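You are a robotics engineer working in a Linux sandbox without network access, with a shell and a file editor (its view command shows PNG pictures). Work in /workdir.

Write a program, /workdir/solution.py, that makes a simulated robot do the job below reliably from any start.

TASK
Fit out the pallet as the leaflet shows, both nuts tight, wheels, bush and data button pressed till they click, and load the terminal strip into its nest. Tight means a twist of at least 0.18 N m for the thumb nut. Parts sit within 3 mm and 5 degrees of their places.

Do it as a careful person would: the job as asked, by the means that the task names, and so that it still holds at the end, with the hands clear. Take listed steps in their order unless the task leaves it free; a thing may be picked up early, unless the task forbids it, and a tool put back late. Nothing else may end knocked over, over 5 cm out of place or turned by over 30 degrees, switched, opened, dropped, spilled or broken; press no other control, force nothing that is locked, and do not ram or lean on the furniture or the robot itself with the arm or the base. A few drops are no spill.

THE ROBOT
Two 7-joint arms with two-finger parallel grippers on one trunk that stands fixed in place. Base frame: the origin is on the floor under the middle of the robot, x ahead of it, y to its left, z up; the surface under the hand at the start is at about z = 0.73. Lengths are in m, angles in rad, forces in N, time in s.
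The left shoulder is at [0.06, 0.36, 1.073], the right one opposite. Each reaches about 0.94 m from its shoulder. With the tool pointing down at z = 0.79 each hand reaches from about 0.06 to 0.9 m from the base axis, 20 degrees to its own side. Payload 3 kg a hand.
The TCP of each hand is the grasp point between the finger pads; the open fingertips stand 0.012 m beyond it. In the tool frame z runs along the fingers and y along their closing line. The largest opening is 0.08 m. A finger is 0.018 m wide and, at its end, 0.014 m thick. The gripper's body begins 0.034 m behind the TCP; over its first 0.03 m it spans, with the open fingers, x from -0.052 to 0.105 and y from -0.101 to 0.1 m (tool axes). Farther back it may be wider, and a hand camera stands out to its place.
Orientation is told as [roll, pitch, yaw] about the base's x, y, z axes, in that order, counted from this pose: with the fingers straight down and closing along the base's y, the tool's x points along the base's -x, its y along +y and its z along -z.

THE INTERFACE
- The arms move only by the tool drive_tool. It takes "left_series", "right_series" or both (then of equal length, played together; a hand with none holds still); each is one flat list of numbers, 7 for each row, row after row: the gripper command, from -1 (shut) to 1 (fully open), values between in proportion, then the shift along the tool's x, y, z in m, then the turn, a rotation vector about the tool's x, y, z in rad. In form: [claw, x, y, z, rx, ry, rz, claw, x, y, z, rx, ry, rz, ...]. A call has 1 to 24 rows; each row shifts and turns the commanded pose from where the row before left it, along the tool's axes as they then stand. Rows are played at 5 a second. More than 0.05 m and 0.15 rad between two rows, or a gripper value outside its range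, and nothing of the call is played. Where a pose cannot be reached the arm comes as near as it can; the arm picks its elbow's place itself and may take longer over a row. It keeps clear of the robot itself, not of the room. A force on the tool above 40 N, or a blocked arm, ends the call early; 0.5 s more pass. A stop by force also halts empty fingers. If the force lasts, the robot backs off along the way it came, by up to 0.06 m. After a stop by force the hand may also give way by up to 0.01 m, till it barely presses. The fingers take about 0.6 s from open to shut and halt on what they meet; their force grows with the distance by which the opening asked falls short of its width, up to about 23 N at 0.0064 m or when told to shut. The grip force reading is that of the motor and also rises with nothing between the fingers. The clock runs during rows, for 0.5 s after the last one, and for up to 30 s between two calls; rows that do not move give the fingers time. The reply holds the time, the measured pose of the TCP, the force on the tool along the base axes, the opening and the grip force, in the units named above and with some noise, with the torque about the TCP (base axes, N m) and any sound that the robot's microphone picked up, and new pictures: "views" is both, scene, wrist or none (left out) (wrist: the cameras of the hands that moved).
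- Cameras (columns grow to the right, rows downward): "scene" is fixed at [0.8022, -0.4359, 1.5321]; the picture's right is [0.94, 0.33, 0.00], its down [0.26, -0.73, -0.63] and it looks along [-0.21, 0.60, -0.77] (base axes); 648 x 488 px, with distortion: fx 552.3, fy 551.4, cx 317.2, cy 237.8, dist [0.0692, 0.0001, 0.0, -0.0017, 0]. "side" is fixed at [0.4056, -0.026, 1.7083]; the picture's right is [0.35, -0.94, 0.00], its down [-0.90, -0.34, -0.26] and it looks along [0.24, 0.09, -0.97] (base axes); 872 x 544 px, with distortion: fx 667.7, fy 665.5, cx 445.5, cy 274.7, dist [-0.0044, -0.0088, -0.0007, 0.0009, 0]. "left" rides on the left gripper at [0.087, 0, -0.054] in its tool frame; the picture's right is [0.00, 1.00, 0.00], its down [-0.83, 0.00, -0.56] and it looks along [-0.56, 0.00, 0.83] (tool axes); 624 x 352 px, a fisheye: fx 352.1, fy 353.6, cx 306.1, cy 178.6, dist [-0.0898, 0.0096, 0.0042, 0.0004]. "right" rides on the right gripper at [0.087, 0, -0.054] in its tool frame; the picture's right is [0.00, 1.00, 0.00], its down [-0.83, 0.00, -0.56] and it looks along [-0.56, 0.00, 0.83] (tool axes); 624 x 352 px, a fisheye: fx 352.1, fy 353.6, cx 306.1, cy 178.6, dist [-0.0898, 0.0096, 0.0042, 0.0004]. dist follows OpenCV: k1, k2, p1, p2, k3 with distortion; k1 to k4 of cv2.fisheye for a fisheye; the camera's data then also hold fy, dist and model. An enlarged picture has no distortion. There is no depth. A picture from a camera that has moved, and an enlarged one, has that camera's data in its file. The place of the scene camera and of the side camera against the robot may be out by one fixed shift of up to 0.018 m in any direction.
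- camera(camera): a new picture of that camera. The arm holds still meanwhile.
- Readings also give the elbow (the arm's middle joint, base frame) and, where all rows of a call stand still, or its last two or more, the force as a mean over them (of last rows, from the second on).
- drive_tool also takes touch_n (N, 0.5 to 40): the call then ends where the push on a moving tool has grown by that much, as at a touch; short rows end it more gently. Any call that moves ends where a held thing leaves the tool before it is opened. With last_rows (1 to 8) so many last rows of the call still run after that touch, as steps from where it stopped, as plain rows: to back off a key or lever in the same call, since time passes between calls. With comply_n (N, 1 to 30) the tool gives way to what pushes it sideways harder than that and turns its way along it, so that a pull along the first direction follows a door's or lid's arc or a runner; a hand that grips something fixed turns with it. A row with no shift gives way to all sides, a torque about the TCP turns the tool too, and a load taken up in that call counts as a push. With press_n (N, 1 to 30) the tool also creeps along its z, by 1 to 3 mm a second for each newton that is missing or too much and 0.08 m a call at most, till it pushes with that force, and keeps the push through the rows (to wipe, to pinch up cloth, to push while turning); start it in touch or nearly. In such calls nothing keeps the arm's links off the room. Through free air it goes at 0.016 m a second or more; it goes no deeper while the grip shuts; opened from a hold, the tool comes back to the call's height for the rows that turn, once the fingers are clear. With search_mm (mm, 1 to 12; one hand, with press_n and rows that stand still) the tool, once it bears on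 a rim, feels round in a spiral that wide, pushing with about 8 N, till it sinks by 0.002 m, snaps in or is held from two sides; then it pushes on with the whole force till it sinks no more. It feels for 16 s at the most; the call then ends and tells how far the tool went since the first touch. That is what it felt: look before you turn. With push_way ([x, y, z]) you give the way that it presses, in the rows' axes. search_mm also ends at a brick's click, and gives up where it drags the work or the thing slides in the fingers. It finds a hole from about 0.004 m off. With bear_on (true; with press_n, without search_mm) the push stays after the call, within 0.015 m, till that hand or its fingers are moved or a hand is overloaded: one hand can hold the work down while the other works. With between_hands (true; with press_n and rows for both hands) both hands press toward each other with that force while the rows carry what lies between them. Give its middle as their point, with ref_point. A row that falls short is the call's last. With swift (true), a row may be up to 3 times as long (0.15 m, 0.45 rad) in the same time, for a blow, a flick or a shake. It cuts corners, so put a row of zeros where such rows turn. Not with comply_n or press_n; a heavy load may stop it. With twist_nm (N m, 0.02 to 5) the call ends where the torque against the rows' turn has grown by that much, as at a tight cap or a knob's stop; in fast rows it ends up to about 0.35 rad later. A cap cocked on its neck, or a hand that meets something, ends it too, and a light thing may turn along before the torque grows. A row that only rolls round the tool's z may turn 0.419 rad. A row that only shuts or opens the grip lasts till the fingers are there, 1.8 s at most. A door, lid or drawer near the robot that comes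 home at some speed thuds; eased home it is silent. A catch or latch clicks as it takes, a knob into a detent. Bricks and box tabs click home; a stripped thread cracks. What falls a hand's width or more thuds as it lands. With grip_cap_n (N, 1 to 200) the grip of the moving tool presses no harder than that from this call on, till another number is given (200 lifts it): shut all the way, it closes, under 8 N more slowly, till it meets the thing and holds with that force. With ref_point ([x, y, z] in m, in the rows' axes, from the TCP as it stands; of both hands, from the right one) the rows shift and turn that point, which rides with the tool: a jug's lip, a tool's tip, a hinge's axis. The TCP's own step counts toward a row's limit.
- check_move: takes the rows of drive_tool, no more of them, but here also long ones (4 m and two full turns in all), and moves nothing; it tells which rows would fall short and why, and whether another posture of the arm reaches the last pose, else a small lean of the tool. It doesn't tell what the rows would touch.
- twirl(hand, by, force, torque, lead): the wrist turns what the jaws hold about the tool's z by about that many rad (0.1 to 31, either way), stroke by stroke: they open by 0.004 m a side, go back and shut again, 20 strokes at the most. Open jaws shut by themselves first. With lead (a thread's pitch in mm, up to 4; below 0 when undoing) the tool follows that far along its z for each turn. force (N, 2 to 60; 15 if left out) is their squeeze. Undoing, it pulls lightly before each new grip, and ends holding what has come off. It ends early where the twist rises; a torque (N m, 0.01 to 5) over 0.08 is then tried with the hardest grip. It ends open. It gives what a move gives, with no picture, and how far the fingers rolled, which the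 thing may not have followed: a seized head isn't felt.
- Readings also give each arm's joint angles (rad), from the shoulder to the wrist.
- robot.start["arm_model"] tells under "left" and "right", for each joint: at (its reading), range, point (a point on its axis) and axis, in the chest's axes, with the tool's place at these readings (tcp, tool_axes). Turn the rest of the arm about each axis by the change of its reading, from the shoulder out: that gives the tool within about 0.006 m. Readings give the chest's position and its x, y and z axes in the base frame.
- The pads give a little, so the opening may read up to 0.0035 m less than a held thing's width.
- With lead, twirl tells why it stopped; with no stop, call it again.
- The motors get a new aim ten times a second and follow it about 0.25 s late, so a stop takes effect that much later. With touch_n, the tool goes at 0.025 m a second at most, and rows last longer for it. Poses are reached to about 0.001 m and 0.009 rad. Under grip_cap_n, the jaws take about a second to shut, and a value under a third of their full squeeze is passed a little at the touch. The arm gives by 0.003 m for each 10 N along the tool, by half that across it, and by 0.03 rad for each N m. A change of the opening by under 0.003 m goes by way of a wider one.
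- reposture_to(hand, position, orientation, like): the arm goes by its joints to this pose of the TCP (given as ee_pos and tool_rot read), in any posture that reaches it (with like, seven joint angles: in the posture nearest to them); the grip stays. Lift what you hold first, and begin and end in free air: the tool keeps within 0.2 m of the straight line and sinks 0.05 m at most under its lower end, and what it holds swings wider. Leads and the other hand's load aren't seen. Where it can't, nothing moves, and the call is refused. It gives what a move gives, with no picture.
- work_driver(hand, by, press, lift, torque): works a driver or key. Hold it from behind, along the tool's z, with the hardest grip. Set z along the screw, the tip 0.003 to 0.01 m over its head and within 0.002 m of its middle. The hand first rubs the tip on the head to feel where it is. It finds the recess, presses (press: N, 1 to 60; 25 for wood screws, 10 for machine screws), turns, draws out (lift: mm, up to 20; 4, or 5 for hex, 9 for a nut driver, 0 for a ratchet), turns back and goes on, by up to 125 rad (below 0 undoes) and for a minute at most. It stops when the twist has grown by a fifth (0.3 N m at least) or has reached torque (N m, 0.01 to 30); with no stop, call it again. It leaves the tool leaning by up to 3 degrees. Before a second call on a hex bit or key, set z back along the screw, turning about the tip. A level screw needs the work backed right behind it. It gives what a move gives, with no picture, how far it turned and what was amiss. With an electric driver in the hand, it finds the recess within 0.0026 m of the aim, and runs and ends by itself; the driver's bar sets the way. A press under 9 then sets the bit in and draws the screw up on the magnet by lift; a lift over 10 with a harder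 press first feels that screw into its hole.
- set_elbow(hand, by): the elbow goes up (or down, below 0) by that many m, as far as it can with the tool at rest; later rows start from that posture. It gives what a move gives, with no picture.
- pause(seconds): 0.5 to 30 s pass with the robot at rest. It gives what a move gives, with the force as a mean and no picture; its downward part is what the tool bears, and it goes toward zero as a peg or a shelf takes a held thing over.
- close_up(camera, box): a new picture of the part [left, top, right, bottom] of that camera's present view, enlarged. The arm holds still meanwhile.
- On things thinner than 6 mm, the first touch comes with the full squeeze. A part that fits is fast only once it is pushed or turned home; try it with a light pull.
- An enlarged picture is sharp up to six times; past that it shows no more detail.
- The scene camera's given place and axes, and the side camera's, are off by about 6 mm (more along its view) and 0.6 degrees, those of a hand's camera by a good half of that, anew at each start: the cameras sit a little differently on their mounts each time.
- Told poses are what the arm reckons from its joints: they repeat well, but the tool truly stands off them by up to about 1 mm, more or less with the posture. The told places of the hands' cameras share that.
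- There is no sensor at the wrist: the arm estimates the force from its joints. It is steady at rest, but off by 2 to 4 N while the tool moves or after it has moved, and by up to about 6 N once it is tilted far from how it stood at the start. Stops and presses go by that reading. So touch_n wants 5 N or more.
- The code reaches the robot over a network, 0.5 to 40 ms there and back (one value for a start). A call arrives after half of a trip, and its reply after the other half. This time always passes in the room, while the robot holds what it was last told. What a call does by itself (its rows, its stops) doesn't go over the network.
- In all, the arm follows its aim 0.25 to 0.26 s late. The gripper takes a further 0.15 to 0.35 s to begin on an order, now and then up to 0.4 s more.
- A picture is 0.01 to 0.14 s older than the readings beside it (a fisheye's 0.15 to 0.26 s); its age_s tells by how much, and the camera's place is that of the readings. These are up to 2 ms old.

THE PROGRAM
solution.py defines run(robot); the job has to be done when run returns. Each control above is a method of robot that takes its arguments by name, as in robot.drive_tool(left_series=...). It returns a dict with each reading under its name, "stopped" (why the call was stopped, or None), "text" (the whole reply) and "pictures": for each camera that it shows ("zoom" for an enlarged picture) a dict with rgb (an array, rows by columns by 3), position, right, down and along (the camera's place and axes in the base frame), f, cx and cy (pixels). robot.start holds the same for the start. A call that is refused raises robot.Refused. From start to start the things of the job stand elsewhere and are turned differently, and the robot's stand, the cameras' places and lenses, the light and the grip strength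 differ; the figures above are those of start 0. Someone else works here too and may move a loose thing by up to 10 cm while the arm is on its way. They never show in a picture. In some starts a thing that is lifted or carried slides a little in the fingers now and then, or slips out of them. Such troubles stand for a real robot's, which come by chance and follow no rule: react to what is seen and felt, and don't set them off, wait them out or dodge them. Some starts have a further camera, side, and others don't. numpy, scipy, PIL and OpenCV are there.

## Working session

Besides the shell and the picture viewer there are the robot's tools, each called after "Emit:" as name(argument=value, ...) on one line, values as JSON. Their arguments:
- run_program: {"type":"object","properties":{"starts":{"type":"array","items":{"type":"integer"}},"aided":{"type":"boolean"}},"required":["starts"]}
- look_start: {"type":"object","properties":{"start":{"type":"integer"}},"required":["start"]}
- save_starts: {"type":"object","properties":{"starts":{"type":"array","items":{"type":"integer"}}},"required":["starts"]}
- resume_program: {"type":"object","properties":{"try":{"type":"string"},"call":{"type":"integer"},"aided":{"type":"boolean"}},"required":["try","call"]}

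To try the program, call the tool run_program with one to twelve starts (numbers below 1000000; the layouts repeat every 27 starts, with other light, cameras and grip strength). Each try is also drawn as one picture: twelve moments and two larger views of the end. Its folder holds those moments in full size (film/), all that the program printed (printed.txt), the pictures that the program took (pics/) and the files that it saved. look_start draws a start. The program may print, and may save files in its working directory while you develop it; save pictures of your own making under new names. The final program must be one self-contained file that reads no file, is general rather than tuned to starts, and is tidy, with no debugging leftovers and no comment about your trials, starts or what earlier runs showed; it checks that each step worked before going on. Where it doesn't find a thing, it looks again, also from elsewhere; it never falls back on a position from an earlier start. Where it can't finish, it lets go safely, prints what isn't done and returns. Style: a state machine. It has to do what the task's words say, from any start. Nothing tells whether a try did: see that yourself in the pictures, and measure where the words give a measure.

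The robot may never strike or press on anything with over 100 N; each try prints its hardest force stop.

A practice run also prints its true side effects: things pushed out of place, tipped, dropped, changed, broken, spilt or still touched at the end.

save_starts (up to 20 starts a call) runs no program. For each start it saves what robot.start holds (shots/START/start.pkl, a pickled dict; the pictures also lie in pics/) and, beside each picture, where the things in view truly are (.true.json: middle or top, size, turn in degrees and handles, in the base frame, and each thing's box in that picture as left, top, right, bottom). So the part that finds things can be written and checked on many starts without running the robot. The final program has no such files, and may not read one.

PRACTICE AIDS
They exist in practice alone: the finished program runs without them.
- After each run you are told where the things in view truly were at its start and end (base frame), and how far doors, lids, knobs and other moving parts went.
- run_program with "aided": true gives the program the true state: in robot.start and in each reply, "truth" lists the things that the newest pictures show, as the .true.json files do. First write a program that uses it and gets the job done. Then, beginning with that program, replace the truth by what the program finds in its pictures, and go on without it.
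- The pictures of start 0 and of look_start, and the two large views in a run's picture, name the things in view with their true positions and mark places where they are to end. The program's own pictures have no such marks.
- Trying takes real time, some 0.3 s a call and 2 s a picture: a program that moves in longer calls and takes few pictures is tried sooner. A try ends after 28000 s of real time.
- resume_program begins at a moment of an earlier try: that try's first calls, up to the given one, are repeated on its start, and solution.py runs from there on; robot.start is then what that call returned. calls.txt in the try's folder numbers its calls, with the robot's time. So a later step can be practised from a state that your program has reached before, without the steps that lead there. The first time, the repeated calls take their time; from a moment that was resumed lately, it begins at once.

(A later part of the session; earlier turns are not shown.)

```bash
cd /workdir && cat src/g_planning.py src/e_bench.py
```

```text
# ---------------------------------------------------------------- planning grips and ways

PAD_POINT, PAD_TIP, PAD_HALF = 6, 12.5, 9  # mm: the point of the pad that takes a part, its end, its half width
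PICK_PLAYS, RELEASE_PLAY = (5, 2), 2.5     # mm between each open finger and the part
PRESS_OPENING = 10                         # mm: leaves room for a post between the fingertips
LEAST_SPARE_REACH = 0.012
ROLL_MARGIN = 0.45
RELAY_COST = 5


def box_skin(low, high, spacing):
    """Points on the faces of a box given in mm."""
    lines = [np.linspace(a, b, math.ceil((b - a) / spacing) + 1) for a, b in zip(low, high)]
    grid = np.stack(np.meshgrid(*lines), -1).reshape(-1, 3)
    return grid[((grid == low) | (grid == high)).any(1)] * MM


# The hand's body, the box on its back, the camera with its bracket, and the last link, in the tool frame.
HAND_SKIN = np.vstack([box_skin((-20, -101, -90), (20, 101, -34), 14), box_skin((-52, -42, -95), (-24, 42, -42), 14),
                       box_skin((20, -15, -95), (75, 15, -66), 15), box_skin((70, -24, -72), (98, 24, -49), 14),
                       box_skin((80, -24, -100), (112, 24, -74), 16), box_skin((-40, -40, -230), (40, 40, -100), 40)])
WRIST_SKIN = 0.07 * unit(np.array([p for p in itertools.product((-1, 0, 1), repeat=3) if any(p)], float))


@cache
def finger_skin(width, play):
    """The room that the fingers take between holding that width and standing off it by play."""
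    one = np.vstack([box_skin((-half, width / 2, near), (half, width / 2 + play + thickness, far), 4 if far > 10 else 7)
                     for near, far, thickness, half in FINGER_SECTIONS])
    return np.vstack([one, one * [1, -1, 1]])


def carried(poses, points):
    """The points of the tool frame for each of many poses."""
    return points @ poses[:, :3, :3].transpose(0, 2, 1) + poses[:, None, :3, 3]


def pose_costs(arm, poses, terrain, fingers):
    """How awkward each tool pose is; infinite if it is out of reach or would hit something."""
    spare, roll, wrist = arm.posture(poses)
    low, high = arm.roll_range
    slant = np.abs(poses[:, 2, 1])
    possible = (spare > LEAST_SPARE_REACH) & (roll > low + ROLL_MARGIN) & (roll < high - ROLL_MARGIN) & (slant < 0.5)
    costs = np.where(possible & (poses[:, 2, 2] < -0.45),
                     60 * np.maximum(0.035 - spare, 0) + 0.25 * np.abs(roll) + 5 * slant, np.inf)
    left = np.flatnonzero(np.isfinite(costs))
    body = np.minimum(terrain.gap(carried(poses[left], HAND_SKIN), 7), terrain.gap(wrist[left, None] + WRIST_SKIN, 7))
    costs[left] += np.where(body < 3 * MM, np.inf, np.maximum(1.5 - body / 0.01, 0))
    left = np.flatnonzero(np.isfinite(costs))
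    points = carried(poses[left], fingers)
    for margin, penalty in ((1, np.inf), (3, 2), (6, 0.7)):
        costs[left] += np.where(terrain.gap(points, margin) < 0.4 * MM, penalty, 0)
    return costs


@dataclass
class Grip:
    """The tool's pose in a part's frame, and the width in mm that it then holds."""
    tool: np.ndarray
    width: float
    cost: float = 0.0
    onset: np.ndarray = None  # the tool's pose as it shuts, if that tips the part
    firm: bool = True         # good enough to fit the part with


def pad_depth(lean):
    """How far in mm the lowest corner of a leaning finger lies under its pad's point."""
    return (PAD_TIP - PAD_POINT) * math.cos(lean) + PAD_HALF * abs(math.sin(lean))


def grip_pose(point, yaw, lean):
    """The tool's pose that has its pad's point at that point, given in mm."""
    rotation = tool_rotation(yaw, lean)
    return pose((np.array(point) - PAD_POINT * rotation[:, 2]) * MM, rotation)


def plain_grips(kind):
    """Grips across a part. Those that lean far serve where it lies on its side."""
    leans = {sign * lean for lean in (0, 10, 20, 30, 35, 40, 45, 50, 55, 60, 70, 80, 90) for sign in (-1, 1)}
    shifts = {NEST: (0, -20, 20, -40, 40), STRIP: (0, -12, 12)}.get(kind, (0,))
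    sides = [(yaw, kind.width) for yaw in ((90, -90) if kind.spins == 1 else (90,))] + [(0, 26)] * (kind is FLAG)
    for (yaw, width), lean, shift, lift in itertools.product(sides, sorted(leans), shifts, (0, 2.5)):
        if abs(lean) > 30 and (kind is NEST or shift):
            continue
        toward_hand = unit(square_to(-tool_rotation(yaw * DEG, lean * DEG)[:, 2], UP))
        when_lying = max(0, pad_depth((90 - abs(lean)) * DEG) + 1.3 - kind.width / 2) if abs(lean) >= 30 else 0
        for offset in {0, when_lying}:
            point = offset * toward_hand + [0, shift, kind.floor + 2 + pad_depth(lean * DEG) + lift]
            cost = abs(lean) / 12 + abs(shift) / 25 + lift / 2 + offset / 2 + 3 * (width != kind.width)
            yield Grip(grip_pose(point, yaw * DEG, lean * DEG), width, cost)


def reaching_grips(kind):
    """Grips that get at the strip or the nest where no plain one does: tipped over, or by a wall of the pocket."""
    if kind is STRIP:
        choices = [(0, 30, 0.5, tip) for tip in (-12, 12)]
    else:
        choices = [(x, width, 3, tip * np.sign(x)) for x, width in ((-25.25, 5.5), (18.25, 19.5)) for tip in (0, 6, 11)]
    for (x, width, floor, tip), yaw, shift, lean in itertools.product(choices, (90, -90), (0, -22, 22), (0, -15, 15)):
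        if kind is STRIP or not lean:
            tool = grip_pose((x, shift, floor + pad_depth(lean * DEG)), yaw * DEG, lean * DEG)
            pivot = pose(np.array([x - np.sign(tip) * width / 2 * (kind is NEST), 0, floor]) * MM)
            onset = pivot @ pose(rotation=about_y(tip * DEG)) @ inverse(pivot) @ tool
            yield Grip(tool, width, 4 + abs(tip) / 5 + abs(shift) / 22 + abs(lean) / 12, onset, firm=False)


def lengthwise_grips(kind):
    """Grips from end to end of a round part that lies on its side."""
    heights = kind.shape.skin[:, 2] / MM
    point = [max(0, pad_depth(0) + 1.3 - kind.width / 2), 0, (heights.max() + heights.min()) / 2]
    for side in (-1, 1):
        tool = pose(np.array(point) * MM, about_y(90 * DEG)) @ grip_pose((0, 0, 0), side * 90 * DEG, 0)
        yield Grip(tool, np.ptp(heights), 5, firm=False)


@cache
def grips_of(kind):
    """The ways to hold a part, the plainest first."""
    others = lengthwise_grips(kind) if kind.spins == ROUND else reaching_grips(kind) if kind is not FLAG else ()
    return sorted([*plain_grips(kind), *others], key=lambda grip: grip.cost)


def spun(kind, poses):
    """Each of the poses in all the turns that leave the part looking the same."""
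    spins = np.array([pose(rotation=about_z(2 * math.pi * index / kind.spins)) for index in range(kind.spins)])
    return (np.array(poses)[:, None] @ spins).reshape(-1, 4, 4)


def alike(kind, a, b):
    """Whether two poses of a part would do equally well or badly."""
    if kind.spins != ROUND:
        return turn_between(spun(kind, [a]), b).min() < 0.1
    return angle_between(a[:3, 2], b[:3, 2]) < 0.1 and (distance(a, b) < 0.05 or a[2, 2] < 0.5)


def turn_between(poses, other):
    return np.arccos(np.clip(((poses[:, :3, :3] * other[:3, :3]).sum((1, 2)) - 1) / 2, -1, 1))


@dataclass
class Move:
    """One arm takes a part with a grip and brings it to a target: its seat or a free spot."""
    arm: Arm
    part: Part
    grip: Grip
    pick: np.ndarray
    target: np.ndarray
    cost: float
    play: float
    seat: Seat = None


class Planner:
    """Chooses arms, grips and places. The more doubt, the more it strays from its first choice."""

    def __init__(self, arms, bench):
        self.arms, self.bench = arms, bench
        self.doubt = 0.0
        self.failed = []  # tool poses that could not be got to
        self.play = PICK_PLAYS[0]
        self.chance = np.random.default_rng(0)

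    def best(self, arm, poses, terrain, fingers, turned_from, extra=0.0):
        """The cost and the index of the best of some tool poses."""
        costs = pose_costs(arm, poses, terrain, fingers) + extra + 0.5 * turn_between(poses, turned_from)
        costs += self.doubt * self.chance.random(len(costs))
        for failed in self.failed:
            costs += 8 * ((np.linalg.norm(poses[:, :3, 3] - failed[:3, 3], axis=1) < 0.012) & (turn_between(poses, failed) < 0.35))
        return costs.min(), costs.argmin()

    def allows(self, arm, tool, width):
        """Whether the arm can let go of something that wide at that pose."""
        return np.isfinite(pose_costs(arm, tool[None], self.bench.terrain(), finger_skin(width, RELEASE_PLAY))[0])

    def placing(self, arm, kind, grip, terrain, targets, turned_from):
        """The cost of bringing a held part to the best of the (pose, cost) targets, and that pose."""
        poses = spun(kind, [where for where, _ in targets])
        cost, index = self.best(arm, poses @ grip.tool, terrain, finger_skin(grip.width, RELEASE_PLAY), turned_from,
                                np.repeat([cost for _, cost in targets], kind.spins))
        return cost, poses[index]

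    def moving(self, part, targets, terrain, seat=None):
        """The best way to take the part to one of the targets in one grip, or None."""
        best, poses = None, spun(part.kind, [part.pose])
        for grip, arm in itertools.product(grips_of(part.kind), self.arms):
            if not targets or (best and grip.cost >= best.cost):
                break
            if seat and not grip.firm:
                continue
            picks = poses @ (grip.tool if grip.onset is None else grip.onset)
            cost, index = self.best(arm, picks, terrain, finger_skin(grip.width, self.play), arm.aim)
            cost += grip.cost + 0.6 * (distance(arm.aim, arm.home) < 0.02)
            if cost < (best.cost if best else np.inf):
                more, target = self.placing(arm, part.kind, grip, terrain, targets, picks[index])
                if cost + more < (best.cost if best else np.inf):
                    best = Move(arm, part, grip, picks[index], target, cost + more, self.play, seat)
        return best

    def fitting(self, part, seat, terrain):
        return self.moving(part, [(seat.on(self.bench.pallet), 0)], terrain, seat)

    def free_spots(self, part, rotations, keep_clear=()):
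        """Poses at which the part could stand on the board with room round it, each with a cost."""
        bench, spots = self.bench, []
        terrain = bench.terrain(part, keep_clear)
        grid = apply(bench.board, np.array(list(itertools.product(range(-105, 106, 21), range(-280, 281, 28), [0]))) * MM)
        far = np.max([np.linalg.norm((grid - arm.shoulder)[:, :2], axis=1) for arm in self.arms], 0)
        for rotation in rotations:
            skin = part.kind.shape.skin @ rotation.T
            points = grid[:, None] + skin
            cramped = sum(penalty * (terrain.under(points, margin).max(1) > BOARD_TOP + MM)
                          for margin, penalty in ((8, 100), (18, 2), (30, 1)))
            costs = cramped + 100 * (terrain.under(points, -8).min(1) < BOARD_TOP - MM) + 8 * np.maximum(far - 0.72, 0)
            costs = costs + np.linalg.norm(grid - part.pose[:3, 3], axis=1)
            spots += [(pose(grid[index] - skin[:, 2].min() * UP, rotation), costs[index])
                      for index in np.argsort(costs)[:30] if costs[index] < 100]
        return spots

    def upright_spots(self, part, keep_clear=()):
        if part.kind in (DOWEL, FLAG):
            return self.empty_holders(part)
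        yaws = (0,) if part.kind.spins == ROUND else np.arange(0, 360 / part.kind.spins, 45)
        return self.free_spots(part, [about_z(yaw * DEG) for yaw in yaws], keep_clear)

    def empty_holders(self, part):
        taken = [other.pose for other in self.bench.loose if other is not part]
        return [(where, 0) for kind, where in self.bench.holders()
                if kind is part.kind and all(distance(where, other) > 0.012 for other in taken)
                ] + [(part.pose, -1)] * self.bench.in_holder(part)

    def stopovers(self, part, keep_clear):
        """Lists of targets for a part that cannot go to its seat at once, the most helpful list first."""
        yield self.upright_spots(part, keep_clear)
        turns = [about_z(yaw * DEG) for yaw in range(0, 360, 30)]
        if part.kind.rights_itself and part.tilt > 30 * DEG:
            tilt = about_x(part.kind.rights_itself * DEG)
            yield [(where, cost + 2) for where, cost in self.free_spots(part, [t @ tilt for t in turns], keep_clear)[::3]]
        if part.tilt > 40 * DEG:
            on_side = about_x(90 * DEG) if part.kind.spins == ROUND else about_y(90 * DEG)
            yield [(where, cost + 5) for where, cost in self.free_spots(part, [t @ on_side for t in turns], keep_clear)[::3]]

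    def relaying(self, part, seat, terrain, keep_clear=(), may_chain=True):
        """A move to a free spot from which the part gets on to the seat, if there is one; or None."""
        for spots in itertools.islice(self.stopovers(part, keep_clear), 3 if may_chain else 2):
            for _ in range(8):
                move = self.moving(part, spots, terrain)
                if not move:
                    break
                there = Part(part.kind, levelled(move.target))
                onward = seat and (self.fitting(there, seat, terrain) or may_chain and there.tilt > 40 * DEG
                                   and self.relaying(there, seat, terrain, may_chain=False))
                if onward or not seat:
                    move.cost += RELAY_COST + (onward.cost if onward else 0)
                    return move
                spots = [(where, cost) for where, cost in spots if not alike(part.kind, where, move.target)]
        return None

    def fetching(self, part, seat, keep_clear=()):
        """The first move of the best way to get the part into the seat or, with no seat, out of the way."""
        terrain = self.bench.terrain(part)
        for self.play in PICK_PLAYS:
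            moves = [seat and self.fitting(part, seat, terrain)]
            if not moves[0] or moves[0].cost > RELAY_COST + 3:
                moves.append(self.relaying(part, seat, terrain, keep_clear))
            if any(moves):
                break
        self.play = PICK_PLAYS[0]
        return min(filter(None, moves), key=lambda move: move.cost, default=None)

    def pairing(self, parts, seats):
        """Pairs of part and seat that make the least work in all, the easiest first."""
        costs = np.zeros((len(parts), len(seats)))
        for row, part in enumerate(parts if costs.size > 1 else []):
            terrain = self.bench.terrain(part)
            moves = (self.fitting(part, seat, terrain) for seat in seats)
            costs[row] = [min(move.cost if move else np.inf, RELAY_COST + 6) for move in moves]
        pairs = sorted(zip(*linear_sum_assignment(costs)), key=lambda pair: costs[pair])
        return [(parts[row], seats[column]) for row, column in pairs]

    def pressing(self, seat):
        """The arm and the tool's pose that put the fingertips on top of the part in a seat."""
        top = raised(seat.on(self.bench.pallet), seat.kind.shape.skin[:, 2].max())[:3, 3]
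        choices = list(itertools.product(range(0, 360, 15), (0, -12, 12, -24, 24)))
        poses = np.array([pose(top, tool_rotation(yaw * DEG, lean * DEG)) @ pose((-np.sign(lean) * PAD_HALF * MM, 0, -PAD_TIP * MM))
                          for yaw, lean in choices])
        terrain, extra = self.bench.terrain(seat), np.abs(choices)[:, 1] / 12
        (cost, index), arm = min(((self.best(arm, poses, terrain, finger_skin(PRESS_OPENING, 0), arm.aim, extra), arm)
                                  for arm in self.arms), key=lambda choice: choice[0])
        if not np.isfinite(cost):
            raise Mishap(f"no finger gets at the top of the {seat.kind.name}")
        return arm, poses[index]

    def viewpoint(self, arm, point, reach, turn_by):
        """A pose from which the arm's camera sees the point, as near to that distance and turn as may be."""
        choices = list(itertools.product((1, 1.15, 1.3), (1, 0.7, 0.4, 0), (0, 10, 20, 30)))
        poses = np.array([arm.looking_at(point, reach * farther, tool_rotation(arm.bearing(point) + turn_by * share, lean * DEG))
                          for farther, share, lean in choices])
        extra = np.array([5 * farther - 4 * share + lean / 20 for farther, share, lean in choices])
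        costs = pose_costs(arm, poses, self.bench.terrain(), finger_skin(80, 0)) + extra
        return poses[costs.argmin()] if np.isfinite(costs.min()) else None

    def pallet_pull(self, spare):
        """How far the pallet has to come nearer for all its seats to be reached with that much to spare."""
        def reached(seat, pallet):
            point, lean = seat.on(pallet)[:3, 3], {NUT: 0, NEST: 3, STRIP: 3}.get(seat.kind, 18) * DEG
            return any(arm.posture(pose(point, tool_rotation(arm.bearing(point), share * lean))[None])[0] > spare
                       for arm in self.arms for share in (0, 1))

        pulls = np.arange(0, 0.1, 0.005)
        return next((pull for pull in pulls if all(reached(seat, shifted(self.bench.pallet, [-pull, 0, 0]))
                                                   for seat in self.bench.seats)), pulls[-1])

    def post_grip(self, arm):
        """A grip on the pallet's front post on the arm's own side that leaves room for the other hand."""
        pallet, (x, y) = self.bench.pallet, POSTS[2]
        choices = list(itertools.product(range(60, 121, 15), (0, 10, 20, 30)))
        poses = np.array([pallet @ grip_pose((x, y * arm.side, 3 + pad_depth(lean * DEG)), -arm.side * yaw * DEG, lean * DEG)
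                          for yaw, lean in choices])
        own_side = (arm.side * carried(inverse(pallet) @ poses, HAND_SKIN)[..., 1]).min(1) > 0.012
        terrain = Terrain([thing for thing in self.bench.things() if thing[0] is not PALLET])
        extra = np.where(own_side, [abs(yaw - 90) / 20 + lean / 30 for yaw, lean in choices], np.inf)
        cost, index = self.best(arm, poses, terrain, finger_skin(8, 8), arm.aim, extra)
        return poses[index] if np.isfinite(cost) else None


def route(arm, goal, terrain, load=None):
    """Waypoints to the goal that lift the hand and its load, given as points in the tool frame, over all things."""
    fine = arm.way(goal, np.linspace(0, 1, 9))
    swept = sum(np.linalg.norm(difference(a, b)[3:]) for a, b in zip(fine, fine[1:]))
    count = max(1, math.ceil(max(distance(arm.aim, goal) / (0.85 * LONGEST_SHIFT), swept / (0.95 * LONGEST_TURN))))
    fine = arm.way(goal, np.linspace(0, 1, 3 * count + 1))
    points = np.vstack([HAND_SKIN, finger_skin(round(arm.opening / MM / 4) * 4, 10), *([] if load is None else [load])])
    heights = fine[:, 2, 3] + np.maximum(0.012 - terrain.gap(carried(fine, points), 7), 0)
    heights = np.minimum(np.maximum.accumulate(heights), np.maximum.accumulate(heights[::-1])[::-1])
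    lifts = [(heights - fine[:, 2, 3])[max(index - 2, 0):index + 3].max() for index in range(0, len(fine), 3)]
    waypoints = [raised(waypoint, lift) for waypoint, lift in zip(fine[::3], lifts)]
    return waypoints[int(lifts[0] < MM):] + [goal] * int(lifts[-1] > 0)


# ---------------------------------------------------------------- what stands on the table

TABLE_TOP = 0.73
BOARD_TOP = TABLE_TOP + BOARD_THICKNESS * MM
PLATE_TOP = BOARD_TOP + PLATE_THICKNESS * MM
PALLET, BOARD, HOLDERS = pallet_shape(), board_shape(), holders_shape()
LEAFLET, SURROUNDINGS = leaflet_shape(), surroundings_shape()
BOARD_SLAB = Shape(10).block(*BOARD_HALF, -BOARD_THICKNESS, 0)
ROUND = 24


@dataclass(frozen=True, eq=False)
class Kind:
    """A sort of part. Lengths are in mm, in its own frame, where z is up once it is fitted."""
    name: str
    shape: Shape
    colour: str
    spins: int     # how many turns about z leave it looking the same
    width: float   # along x, where it is gripped
    floor: float   # the fingers stay above this z
    seats: tuple   # its places on the pallet
    seated: float  # its origin's height over the plate there
    travel: float  # how far it slides from the first touch to there
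    clicks: bool = False
    reversible: bool = False
    rights_itself: float = 0  # let go at this many degrees from upright, it surely ends upright

    @cached_property
    def radius(self):
        return np.linalg.norm(np.vstack(self.shape.hulls()), axis=1).max()


DOWEL = Kind("dowel", dowel_shape(), "grey", ROUND, 8, -3, DOWEL_HOLES, 8.4, 9, reversible=True)
NEST = Kind("nest", nest_shape(), "black", 1, 56, -8, ((0, 0),), 8.1, 29)
NUT = Kind("thumb nut", nut_shape(), "yellow", ROUND, 26, -6, STUDS, 32.3, 7, rights_itself=22)
WHEEL = Kind("wheel", wheel_shape(), "white", ROUND, 26, -6, POSTS, 8.7, 12, clicks=True, reversible=True, rights_itself=28)
BUTTON = Kind("data button", button_shape(), "blue", ROUND, 24, -5.5, (BUTTON_HOLE,), 6.2, 9, clicks=True, rights_itself=8)
BUSH = Kind("bush", bush_shape(), "red", ROUND, 18, -6, (BUSH_HOLE,), 6.7, 9, clicks=True, rights_itself=10)
FLAG = Kind("flag", flag_shape(), "yellow", 2, 4, 2, (FLAG_SLOT,), 8, 9, reversible=True)
STRIP = Kind("terminal strip", strip_shape(), "orange", 2, 30, -2, (POCKET,), 18.7, 6)
LEAFLET_ORDER = (DOWEL, NEST, NUT, WHEEL, BUTTON, BUSH, FLAG, STRIP)


@dataclass(eq=False)
class Part:
    kind: Kind
    pose: np.ndarray
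    score: float = 1.0

    @property
    def tilt(self):
        return angle_between(self.pose[:3, 2], UP)


@dataclass(eq=False)
class Seat:
    """A place on the pallet, and how far the work there has got."""
    kind: Kind
    at: tuple
    height: float
    filled: bool = False
    done: bool = False
    efforts: int = 0  # half turns or presses given to its part

    def on(self, pallet):
        return pallet @ pose(np.array([*self.at, self.height]) * MM)

    def fill(self, clicked):
        self.filled, self.efforts = True, 0
        self.done = clicked if self.kind.clicks else self.kind is not NUT


class Terrain:
    """The height of whatever stands at each spot of the table."""
    CORNER = np.array([0.35, -0.65])
    CELLS = (850, 1450)

    def __init__(self, things):
        self.heights = np.full(self.CELLS, TABLE_TOP, np.float32)
        hulls = [apply(where, hull) for shape, where in things for hull in shape.hulls()]
        for hull in sorted(hulls, key=lambda corners: corners[:, 2].max()):
            outline = cv2.convexHull(((hull[:, 1::-1] - self.CORNER[::-1]) / MM).round().astype(np.int32))
            cv2.fillConvexPoly(self.heights, outline, float(hull[:, 2].max()))
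        self.widened = {0: self.heights}

    def under(self, points, margin=0):
        """The greatest height within margin mm of each point; with a margin below 0, the least."""
        if margin not in self.widened:
            spread, square = (cv2.dilate if margin > 0 else cv2.erode), round(0.41 * abs(margin))
            self.widened[margin] = spread(spread(self.heights, np.ones((2 * square + 1,) * 2, np.uint8)),
                                          cv2.getStructuringElement(cv2.MORPH_CROSS, (3, 3)),
                                          iterations=abs(margin) - square)
        cell = np.clip(((points[..., :2] - self.CORNER) / MM + 0.5).astype(int), 0, np.array(self.CELLS) - 1)
        return self.widened[margin][cell[..., 0], cell[..., 1]]

    def gap(self, points, margin=0):
        return (points[..., 2] - self.under(points, margin)).min(-1)


class Bench:
    """All that is known of the table."""

    def __init__(self):
        self.board = self.pallet = self.leaflet = None
        self.loose = []
        self.seats = [Seat(kind, at, kind.seated) for kind in LEAFLET_ORDER for at in kind.seats]

    @property
    def wall(self):
        """The y of the wall on the left; till the board is found, the wall is taken to be close by."""
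        return WALL_ASIDE * MM + (0 if self.board is None else self.board[1, 3])

    def fitted(self, without=None):
        return [(seat.kind.shape, seat.on(self.pallet)) for seat in self.seats if seat.filled and seat is not without]

    def holders(self):
        """The kinds that stand in holders on the board, each with its pose there."""
        places = [(DOWEL, (*at, 18)) for at in DOWEL_HOLDERS] + [(FLAG, (*FLAG_HOLDER, 17))]
        return [(kind, self.board @ pose(np.array(place) * MM)) for kind, place in places]

    def in_holder(self, part):
        return part.tilt < 12 * DEG and any(distance(where, part.pose) < 8 * MM for _, where in self.holders())

    def near_things(self, without=None):
        """What stands on the board, less one part or seat."""
        loose = [(part.kind.shape, part.pose) for part in self.loose if part is not without]
        return [(HOLDERS, self.board), (PALLET, self.pallet)] + self.fitted(without) + loose

    def things(self, without=None):
        if self.board is None:
            return []
        return [(BOARD_SLAB, self.board), (LEAFLET, self.leaflet), (SURROUNDINGS, self.board)] + self.near_things(without)

    def open_seats(self, kind):
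        return [seat for seat in self.seats if seat.kind is kind and not seat.filled]

    def unfinished(self):
        """A seat whose part is in but not yet fast, or None."""
        return next((seat for seat in self.seats if seat.filled and not seat.done), None)

    def parts(self, kind):
        return [part for part in self.loose if part.kind is kind]

    def missing(self):
        """The kinds of which fewer parts are known than are still needed."""
        return [kind for kind in LEAFLET_ORDER if len(self.parts(kind)) < len(self.open_seats(kind))]

    def enter(self, part):
        """Notes a part. Of two that would stand in one place, or of too many, the less clear is dropped."""
        kept = []
        for other in sorted([*self.loose, part], key=lambda known: -known.score):
            apart = all(distance(other.pose, known.pose) > 0.3 * (other.kind.width + known.kind.width) * MM for known in kept)
            if apart and sum(known.kind is other.kind for known in kept) < len(self.open_seats(other.kind)):
                kept.append(other)
        self.loose = kept

    def terrain(self, without=None, more=()):
        return Terrain(self.things(without) + list(more))

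    def ground(self):
        """What a loose part can lie on."""
        return Terrain([(BOARD_SLAB, self.board), (PALLET, self.pallet)] + self.fitted())
```

```bash
cd /workdir && cat src/a_geometry.py src/b_shapes.py
```

```text
import itertools
import math
import re
from dataclasses import dataclass
from enum import Enum, auto
from functools import cache, cached_property

import cv2
import numpy as np
from scipy.ndimage import gaussian_filter1d
from scipy.optimize import linear_sum_assignment
from scipy.spatial.transform import Rotation

MM = 0.001
DEG = math.pi / 180
UP = np.array([0.0, 0.0, 1.0])
HANDS = ("left", "right")


# ---------------------------------------------------------------- rigid poses

def turn(vector):
    """Rotation matrix of a rotation vector."""
    return cv2.Rodrigues(np.asarray(vector, float))[0]


def turn_vector(rotation):
    return Rotation.from_matrix(rotation).as_rotvec()


def about_x(angle):
    return turn([angle, 0, 0])


def about_y(angle):
    return turn([0, angle, 0])


def about_z(angle):
    return turn([0, 0, angle])


def pose(position=(0, 0, 0), rotation=None):
    matrix = np.eye(4)
    matrix[:3, 3] = position
    if rotation is not None:
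        matrix[:3, :3] = rotation
    return matrix


def inverse(p):
    return pose(-p[:3, :3].T @ p[:3, 3], p[:3, :3].T)


def apply(p, points):
    return np.asarray(points) @ p[:3, :3].T + p[:3, 3]


def shifted(p, vector):
    return pose(p[:3, 3] + vector, p[:3, :3])


def raised(p, height):
    return shifted(p, height * UP)


def unit(vector):
    return vector / (np.linalg.norm(vector, axis=-1, keepdims=True) + 1e-12)


def square_to(vector, axis):
    """The part of the vector that is square to a unit axis."""
    return vector - (vector * axis).sum(-1, keepdims=True) * axis


def wrap(angle):
    return (angle + math.pi) % (2 * math.pi) - math.pi


def yaw_of(p):
    return math.atan2(p[1, 0], p[0, 0])


def angle_between(a, b):
    return math.acos(np.clip(unit(a) @ unit(b), -1, 1))


def swing(a, b):
    """Smallest rotation that takes direction a to direction b."""
    axis = np.cross(a, b)
    if np.linalg.norm(axis) < 1e-9:
        axis = np.cross(a, [1, 0, 0] if abs(a[0]) < 0.9 else [0, 1, 0])
    return turn(unit(axis) * angle_between(a, b))


def distance(p, q):
    return float(np.linalg.norm(p[:3, 3] - q[:3, 3]))


TOOL_DOWN = np.diag([-1.0, 1.0, -1.0])


def tool_rotation(yaw, lean=0.0):
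    """Fingers down, turned by yaw; a positive lean tips the hand toward its camera's side."""
    return about_z(yaw) @ about_y(-lean) @ TOOL_DOWN


# ---------------------------------------------------------------- models of the parts

class Shape:
    """A part as the edges that a camera sees and the solids that hide things. Built in mm."""

    def __init__(self, spacing, roughness=0.3):
        self.spacing, self.roughness = spacing, roughness * MM
        self.edges = np.zeros((0, 4, 3))  # point, tangent and the normals of the two faces
        self.walls = []                   # upright cylinders whose outline is an edge
        self.solids = []                  # (is round, middle, half size)

    def _add_edges(self, points, *directions):
        columns = [points * MM] + [np.broadcast_to(d, points.shape) for d in directions]
        self.edges = np.concatenate([self.edges, np.stack(columns, 1)])
        return self

    def ring(self, radius, z, at=(0, 0), faces=(90, 0)):
        """A level circle; its faces' normals rise by these angles from straight outward."""
        count = max(10, round(2 * math.pi * radius / min(self.spacing, 1.5)))
        angles = np.arange(count) * 2 * math.pi / count
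        out = np.c_[np.cos(angles), np.sin(angles), np.zeros(count)]
        normals = [out * math.cos(a * DEG) + UP * math.sin(a * DEG) for a in faces]
        return self._add_edges(out * radius + [*at, z], np.cross(UP, out), *normals)

    def line(self, start, end, normal_a, normal_b):
        start, end = np.array(start, float), np.array(end, float)
        count = max(3, round(np.linalg.norm(end - start) / self.spacing))
        points = start + np.outer((np.arange(count) + 0.5) / count, end - start)
        return self._add_edges(points, unit(end - start), normal_a, normal_b)

    def recess(self, middle, half, z):
        """The rim of a rectangular hole in a level face."""
        (x, y), (dx, dy) = middle, half
        for side in (-1, 1):
            self.line((x + side * dx, y - dy, z), (x + side * dx, y + dy, z), UP, UP)
            self.line((x - dx, y + side * dy, z), (x + dx, y + side * dy, z), UP, UP)
        return self

    def solid(self, is_round, middle, half):
        self.solids.append((is_round, np.array(middle) * MM, np.array(half) * MM))
        return self

    def cylinder(self, radius, bottom, top, at=(0, 0)):
        self.walls.append((np.array(at) * MM, radius * MM, bottom * MM, top * MM))
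        return self.solid(True, (*at, (bottom + top) / 2), (radius, radius, (top - bottom) / 2))

    def block(self, half_x, half_y, bottom, top, foot=True):
        middle = np.array([0, 0, (bottom + top) / 2])
        half = np.array([half_x, half_y, (top - bottom) / 2])
        axes = np.eye(3)
        for along, (a, b) in enumerate(((1, 2), (0, 2), (0, 1))):
            for sa, sb in itertools.product((-1, 1), repeat=2):
                if foot or (b == 2 and sb > 0):
                    centre = middle + half * (sa * axes[a] + sb * axes[b])
                    reach = half * axes[along]
                    self.line(centre - reach, centre + reach, sa * axes[a], sb * axes[b])
        return self.solid(False, middle, half)

    def seen_edges(self, eye):
        """Points and tangents of the edges that show from eye, all in the part's frame."""
        sight = eye - self.edges[:, 0]
        facing = np.maximum((sight * self.edges[:, 2]).sum(1), (sight * self.edges[:, 3]).sum(1))
        points, tangents = [self.edges[facing > 0, 0]], [self.edges[facing > 0, 1]]
        for at, radius, bottom, top in self.walls:
            offset = eye[:2] - at
            if np.linalg.norm(offset) > 2 * radius:
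                bearing = math.atan2(offset[1], offset[0])
                spread = math.acos(radius / np.linalg.norm(offset))
                count = max(3, round((top - bottom) / (min(self.spacing, 1.5) * MM)))
                heights = bottom + (np.arange(count) + 0.5) / count * (top - bottom)
                for angle in (bearing - spread, bearing + spread):
                    foot = at + radius * np.array([math.cos(angle), math.sin(angle)])
                    points.append(np.c_[np.tile(foot, (count, 1)), heights])
                    tangents.append(np.tile(UP, (count, 1)))
        points, tangents = np.vstack(points), np.vstack(tangents)
        shown = ~self.hides(points, eye, -0.15 * MM)
        return points[shown], tangents[shown]

    def hides(self, points, eye, margin):
        """Which sight lines from the points to eye cross a solid grown by margin."""
        ray = eye - points
        ray[np.abs(ray) < 1e-9] = 1e-9
        hidden = np.zeros(len(points), bool)
        for is_round, middle, half in self.solids:
            start, size = points - middle, half + margin
            low, high = (-size - start) / ray, (size - start) / ray
            enter = np.maximum(np.minimum(low, high).max(1), 0)
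            leave = np.minimum(np.maximum(low, high).min(1), 1)
            if is_round:
                a = (ray[:, :2] ** 2).sum(1)
                b = (ray[:, :2] * start[:, :2]).sum(1)
                root = np.sqrt(np.maximum(b * b - a * ((start[:, :2] ** 2).sum(1) - size[0] ** 2), 0))
                enter, leave = np.maximum(enter, (-b - root) / a), np.minimum(leave, (root - b) / a)
            hidden |= leave > enter
        return hidden

    def hulls(self):
        """The corner points of each solid."""
        angles = np.arange(24) * 15 * DEG
        circle = np.array([(math.cos(a), math.sin(a), z) for z in (-1, 1) for a in angles])
        cube = np.array(list(itertools.product((-1, 1), repeat=3)))
        return [middle + half * (circle if is_round else cube) for is_round, middle, half in self.solids]

    @cached_property
    def skin(self):
        """Points all round the part."""
        return np.vstack([self.edges[:, 0], *self.hulls()])


# Places on the pallet in mm: x away from the robot, y to its left, z from the plate's top.
PLATE_HALF = (66, 81)
PLATE_THICKNESS = 17
DOWEL_HOLES = ((18.5, 30), (18.5, -30))
STUDS = ((0, 62), (0, -62))
POSTS = ((54, 69), (54, -69), (-54, 69), (-54, -69))
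BUSH_HOLE = (-49.1, -26)
BUTTON_HOLE = (49, 0)
FLAG_SLOT = (-50, 24)
POCKET = (-7, 0)


def pallet_shape():
    shape = Shape(3).block(*PLATE_HALF, -PLATE_THICKNESS, 0, foot=False)
    shape.recess(FLAG_SLOT, (2.43, 13.5), 0).ring(6.5, 0, BUSH_HOLE).ring(5.25, 0, BUTTON_HOLE)
    for at in DOWEL_HOLES:
        shape.ring(4.27, 0, at)
    for at in POSTS:
        shape.cylinder(4, 1.5, 14, at).ring(2.8, 15.2, at).solid(True, (*at, 14.5), (3, 3, 0.6))
    for at in STUDS:
        shape.solid(True, (*at, 15), (3, 3, 15))
    return shape


def nest_shape():
    shape = Shape(2.5).block(28, 76, -8, 8).recess(POCKET, (15.5, 44.5), 8)
    for at in DOWEL_HOLES:
        shape.ring(4.6, 8, at, (90, 90)).ring(4.6, -8, at, (-90, -90))
    for at in STUDS:
        shape.ring(4.15, 8, at, (90, 90)).ring(4.15, -8, at, (-90, -90))
    return shape


def strip_shape():
    shape = Shape(2).block(15, 44, -8, 8)
    for side, index in itertools.product((-1, 1), range(12)):
        shape.ring(1.9, 8.05, (side * 9.85, (index - 5.5) * 7.22), (90, 90))
    return shape


def dowel_shape():
    shape = Shape(1).cylinder(4, -16.6, 16.6)
    for end in (-1, 1):
        shape.ring(2.8, 18 * end, faces=(90 * end, 45 * end)).solid(True, (0, 0, 17.3 * end), (2.8, 2.8, 0.7))
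    return shape


def wheel_shape():
    shape = Shape(1).cylinder(13, -5, 5)
    for end in (-1, 1):
        shape.ring(12.85, 5.85 * end, faces=(90 * end, 0)).ring(4.25, 5 * end, faces=(135 * end, 135 * end))
    return shape


def nut_shape():
    shape = Shape(1, roughness=0.6).cylinder(12.7, -5, 5).cylinder(7, -10, -5)
    shape.ring(12.5, 5).ring(12.5, -5, faces=(-90, 0)).ring(3.4, 5, faces=(90, 90))
    return shape.ring(7, -10, faces=(-90, 0)).ring(3.4, -10, faces=(-90, -90))


def bush_shape():
    shape = Shape(1).cylinder(9, -6, 5).cylinder(6, -14.3, -6)
    shape.ring(8.85, 5.85).ring(9, -6, faces=(-90, 0)).ring(4, 5, faces=(135, 135))
    return shape.ring(5.8, -14.6, faces=(-90, 0))


def button_shape():
    shape = Shape(1).cylinder(12, -5.5, 4).cylinder(5, -13.8, -5.5)
    shape.ring(10.5, 5.5, faces=(90, 45)).ring(12, 4, faces=(45, 0)).ring(12, -5.5, faces=(-90, 0))
    return shape.ring(4.8, -14.1, faces=(-90, 0)).solid(True, (0, 0, 4.7), (10.5, 10.5, 0.8))


def flag_shape():
    return Shape(1).block(2, 13, -15.8, 15.8).recess((0, 0), (0.8, 11.8), 17).solid(False, (0, 0, 0), (0.8, 11.8, 17))


# Places on the kit's board in mm, from the middle of its top.
BOARD_HALF = (130, 310)
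BOARD_THICKNESS = 10
DOWEL_HOLDERS = ((-70, 135), (-5, 135))
FLAG_HOLDER = (0, -140)
WALL_ASIDE = 540
LEAFLET_HALF_WIDTH, LEAFLET_HEIGHT, LEAFLET_DEPTH = 210, 265, 153


def holders_shape():
    shape = Shape(10)
    for at, radius, height in (*((at, 9, 12) for at in DOWEL_HOLDERS), ((0, -205), 11, 10), ((0, -270), 10, 10)):
        shape.ring(radius, height, at).solid(True, (*at, height / 2), (radius, radius, height / 2))
    return shape.recess(FLAG_HOLDER, (7, 18), 10).solid(False, (*FLAG_HOLDER, 5), (7, 18, 5))


def board_shape():
    return holders_shape().block(*BOARD_HALF, -BOARD_THICKNESS, 0, foot=False)


def surroundings_shape():
    """Where the hands keep out, seen from the board: the kit to its right and the wall to its left."""
    shape = Shape(1).solid(False, (50, -450, 0), (200, 55, 18)).solid(False, (150, -700, 0), (300, 195, 250))
    return shape.solid(False, (0, WALL_ASIDE + 140, 0), (600, 150, 600))


def leaflet_shape():
    """The sloping card, from the middle of its foot; a fine stair stands for its body."""
    shape, half, back, steps = Shape(8), LEAFLET_HALF_WIDTH, LEAFLET_DEPTH, 50
    shape.line((0, -half, 1), (0, half, 1), UP, UP)
    for y in (-half, half):
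        shape.line((0, y, 1), (back, y, LEAFLET_HEIGHT), UP, UP)
    for step in range(steps):
        front, top = (step + 1) / steps * back, (step + 1) / steps * LEAFLET_HEIGHT
        shape.solid(False, ((front + back) / 2, 0, top / 2), ((back - front) / 2, half, top / 2))
    return shape


def hand_shape(opening):
    """A hand in its tool frame, with the fingers that far apart."""
    shape, gap = Shape(1), opening / MM / 2
    for side in (-1, 1):
        for near, far, thickness, half_width in FINGER_SECTIONS:
            shape.solid(False, (0, side * (gap + thickness / 2), (near + far) / 2),
                        (half_width, thickness / 2, (far - near) / 2))
    return shape


# A finger along the tool's z: from, to, thickness and half width in mm.
FINGER_SECTIONS = ((4, 12.5, 14, 9), (-12, 4, 17, 9.5), (-22, -12, 22, 10.5), (-34, -22, 27, 11))
```

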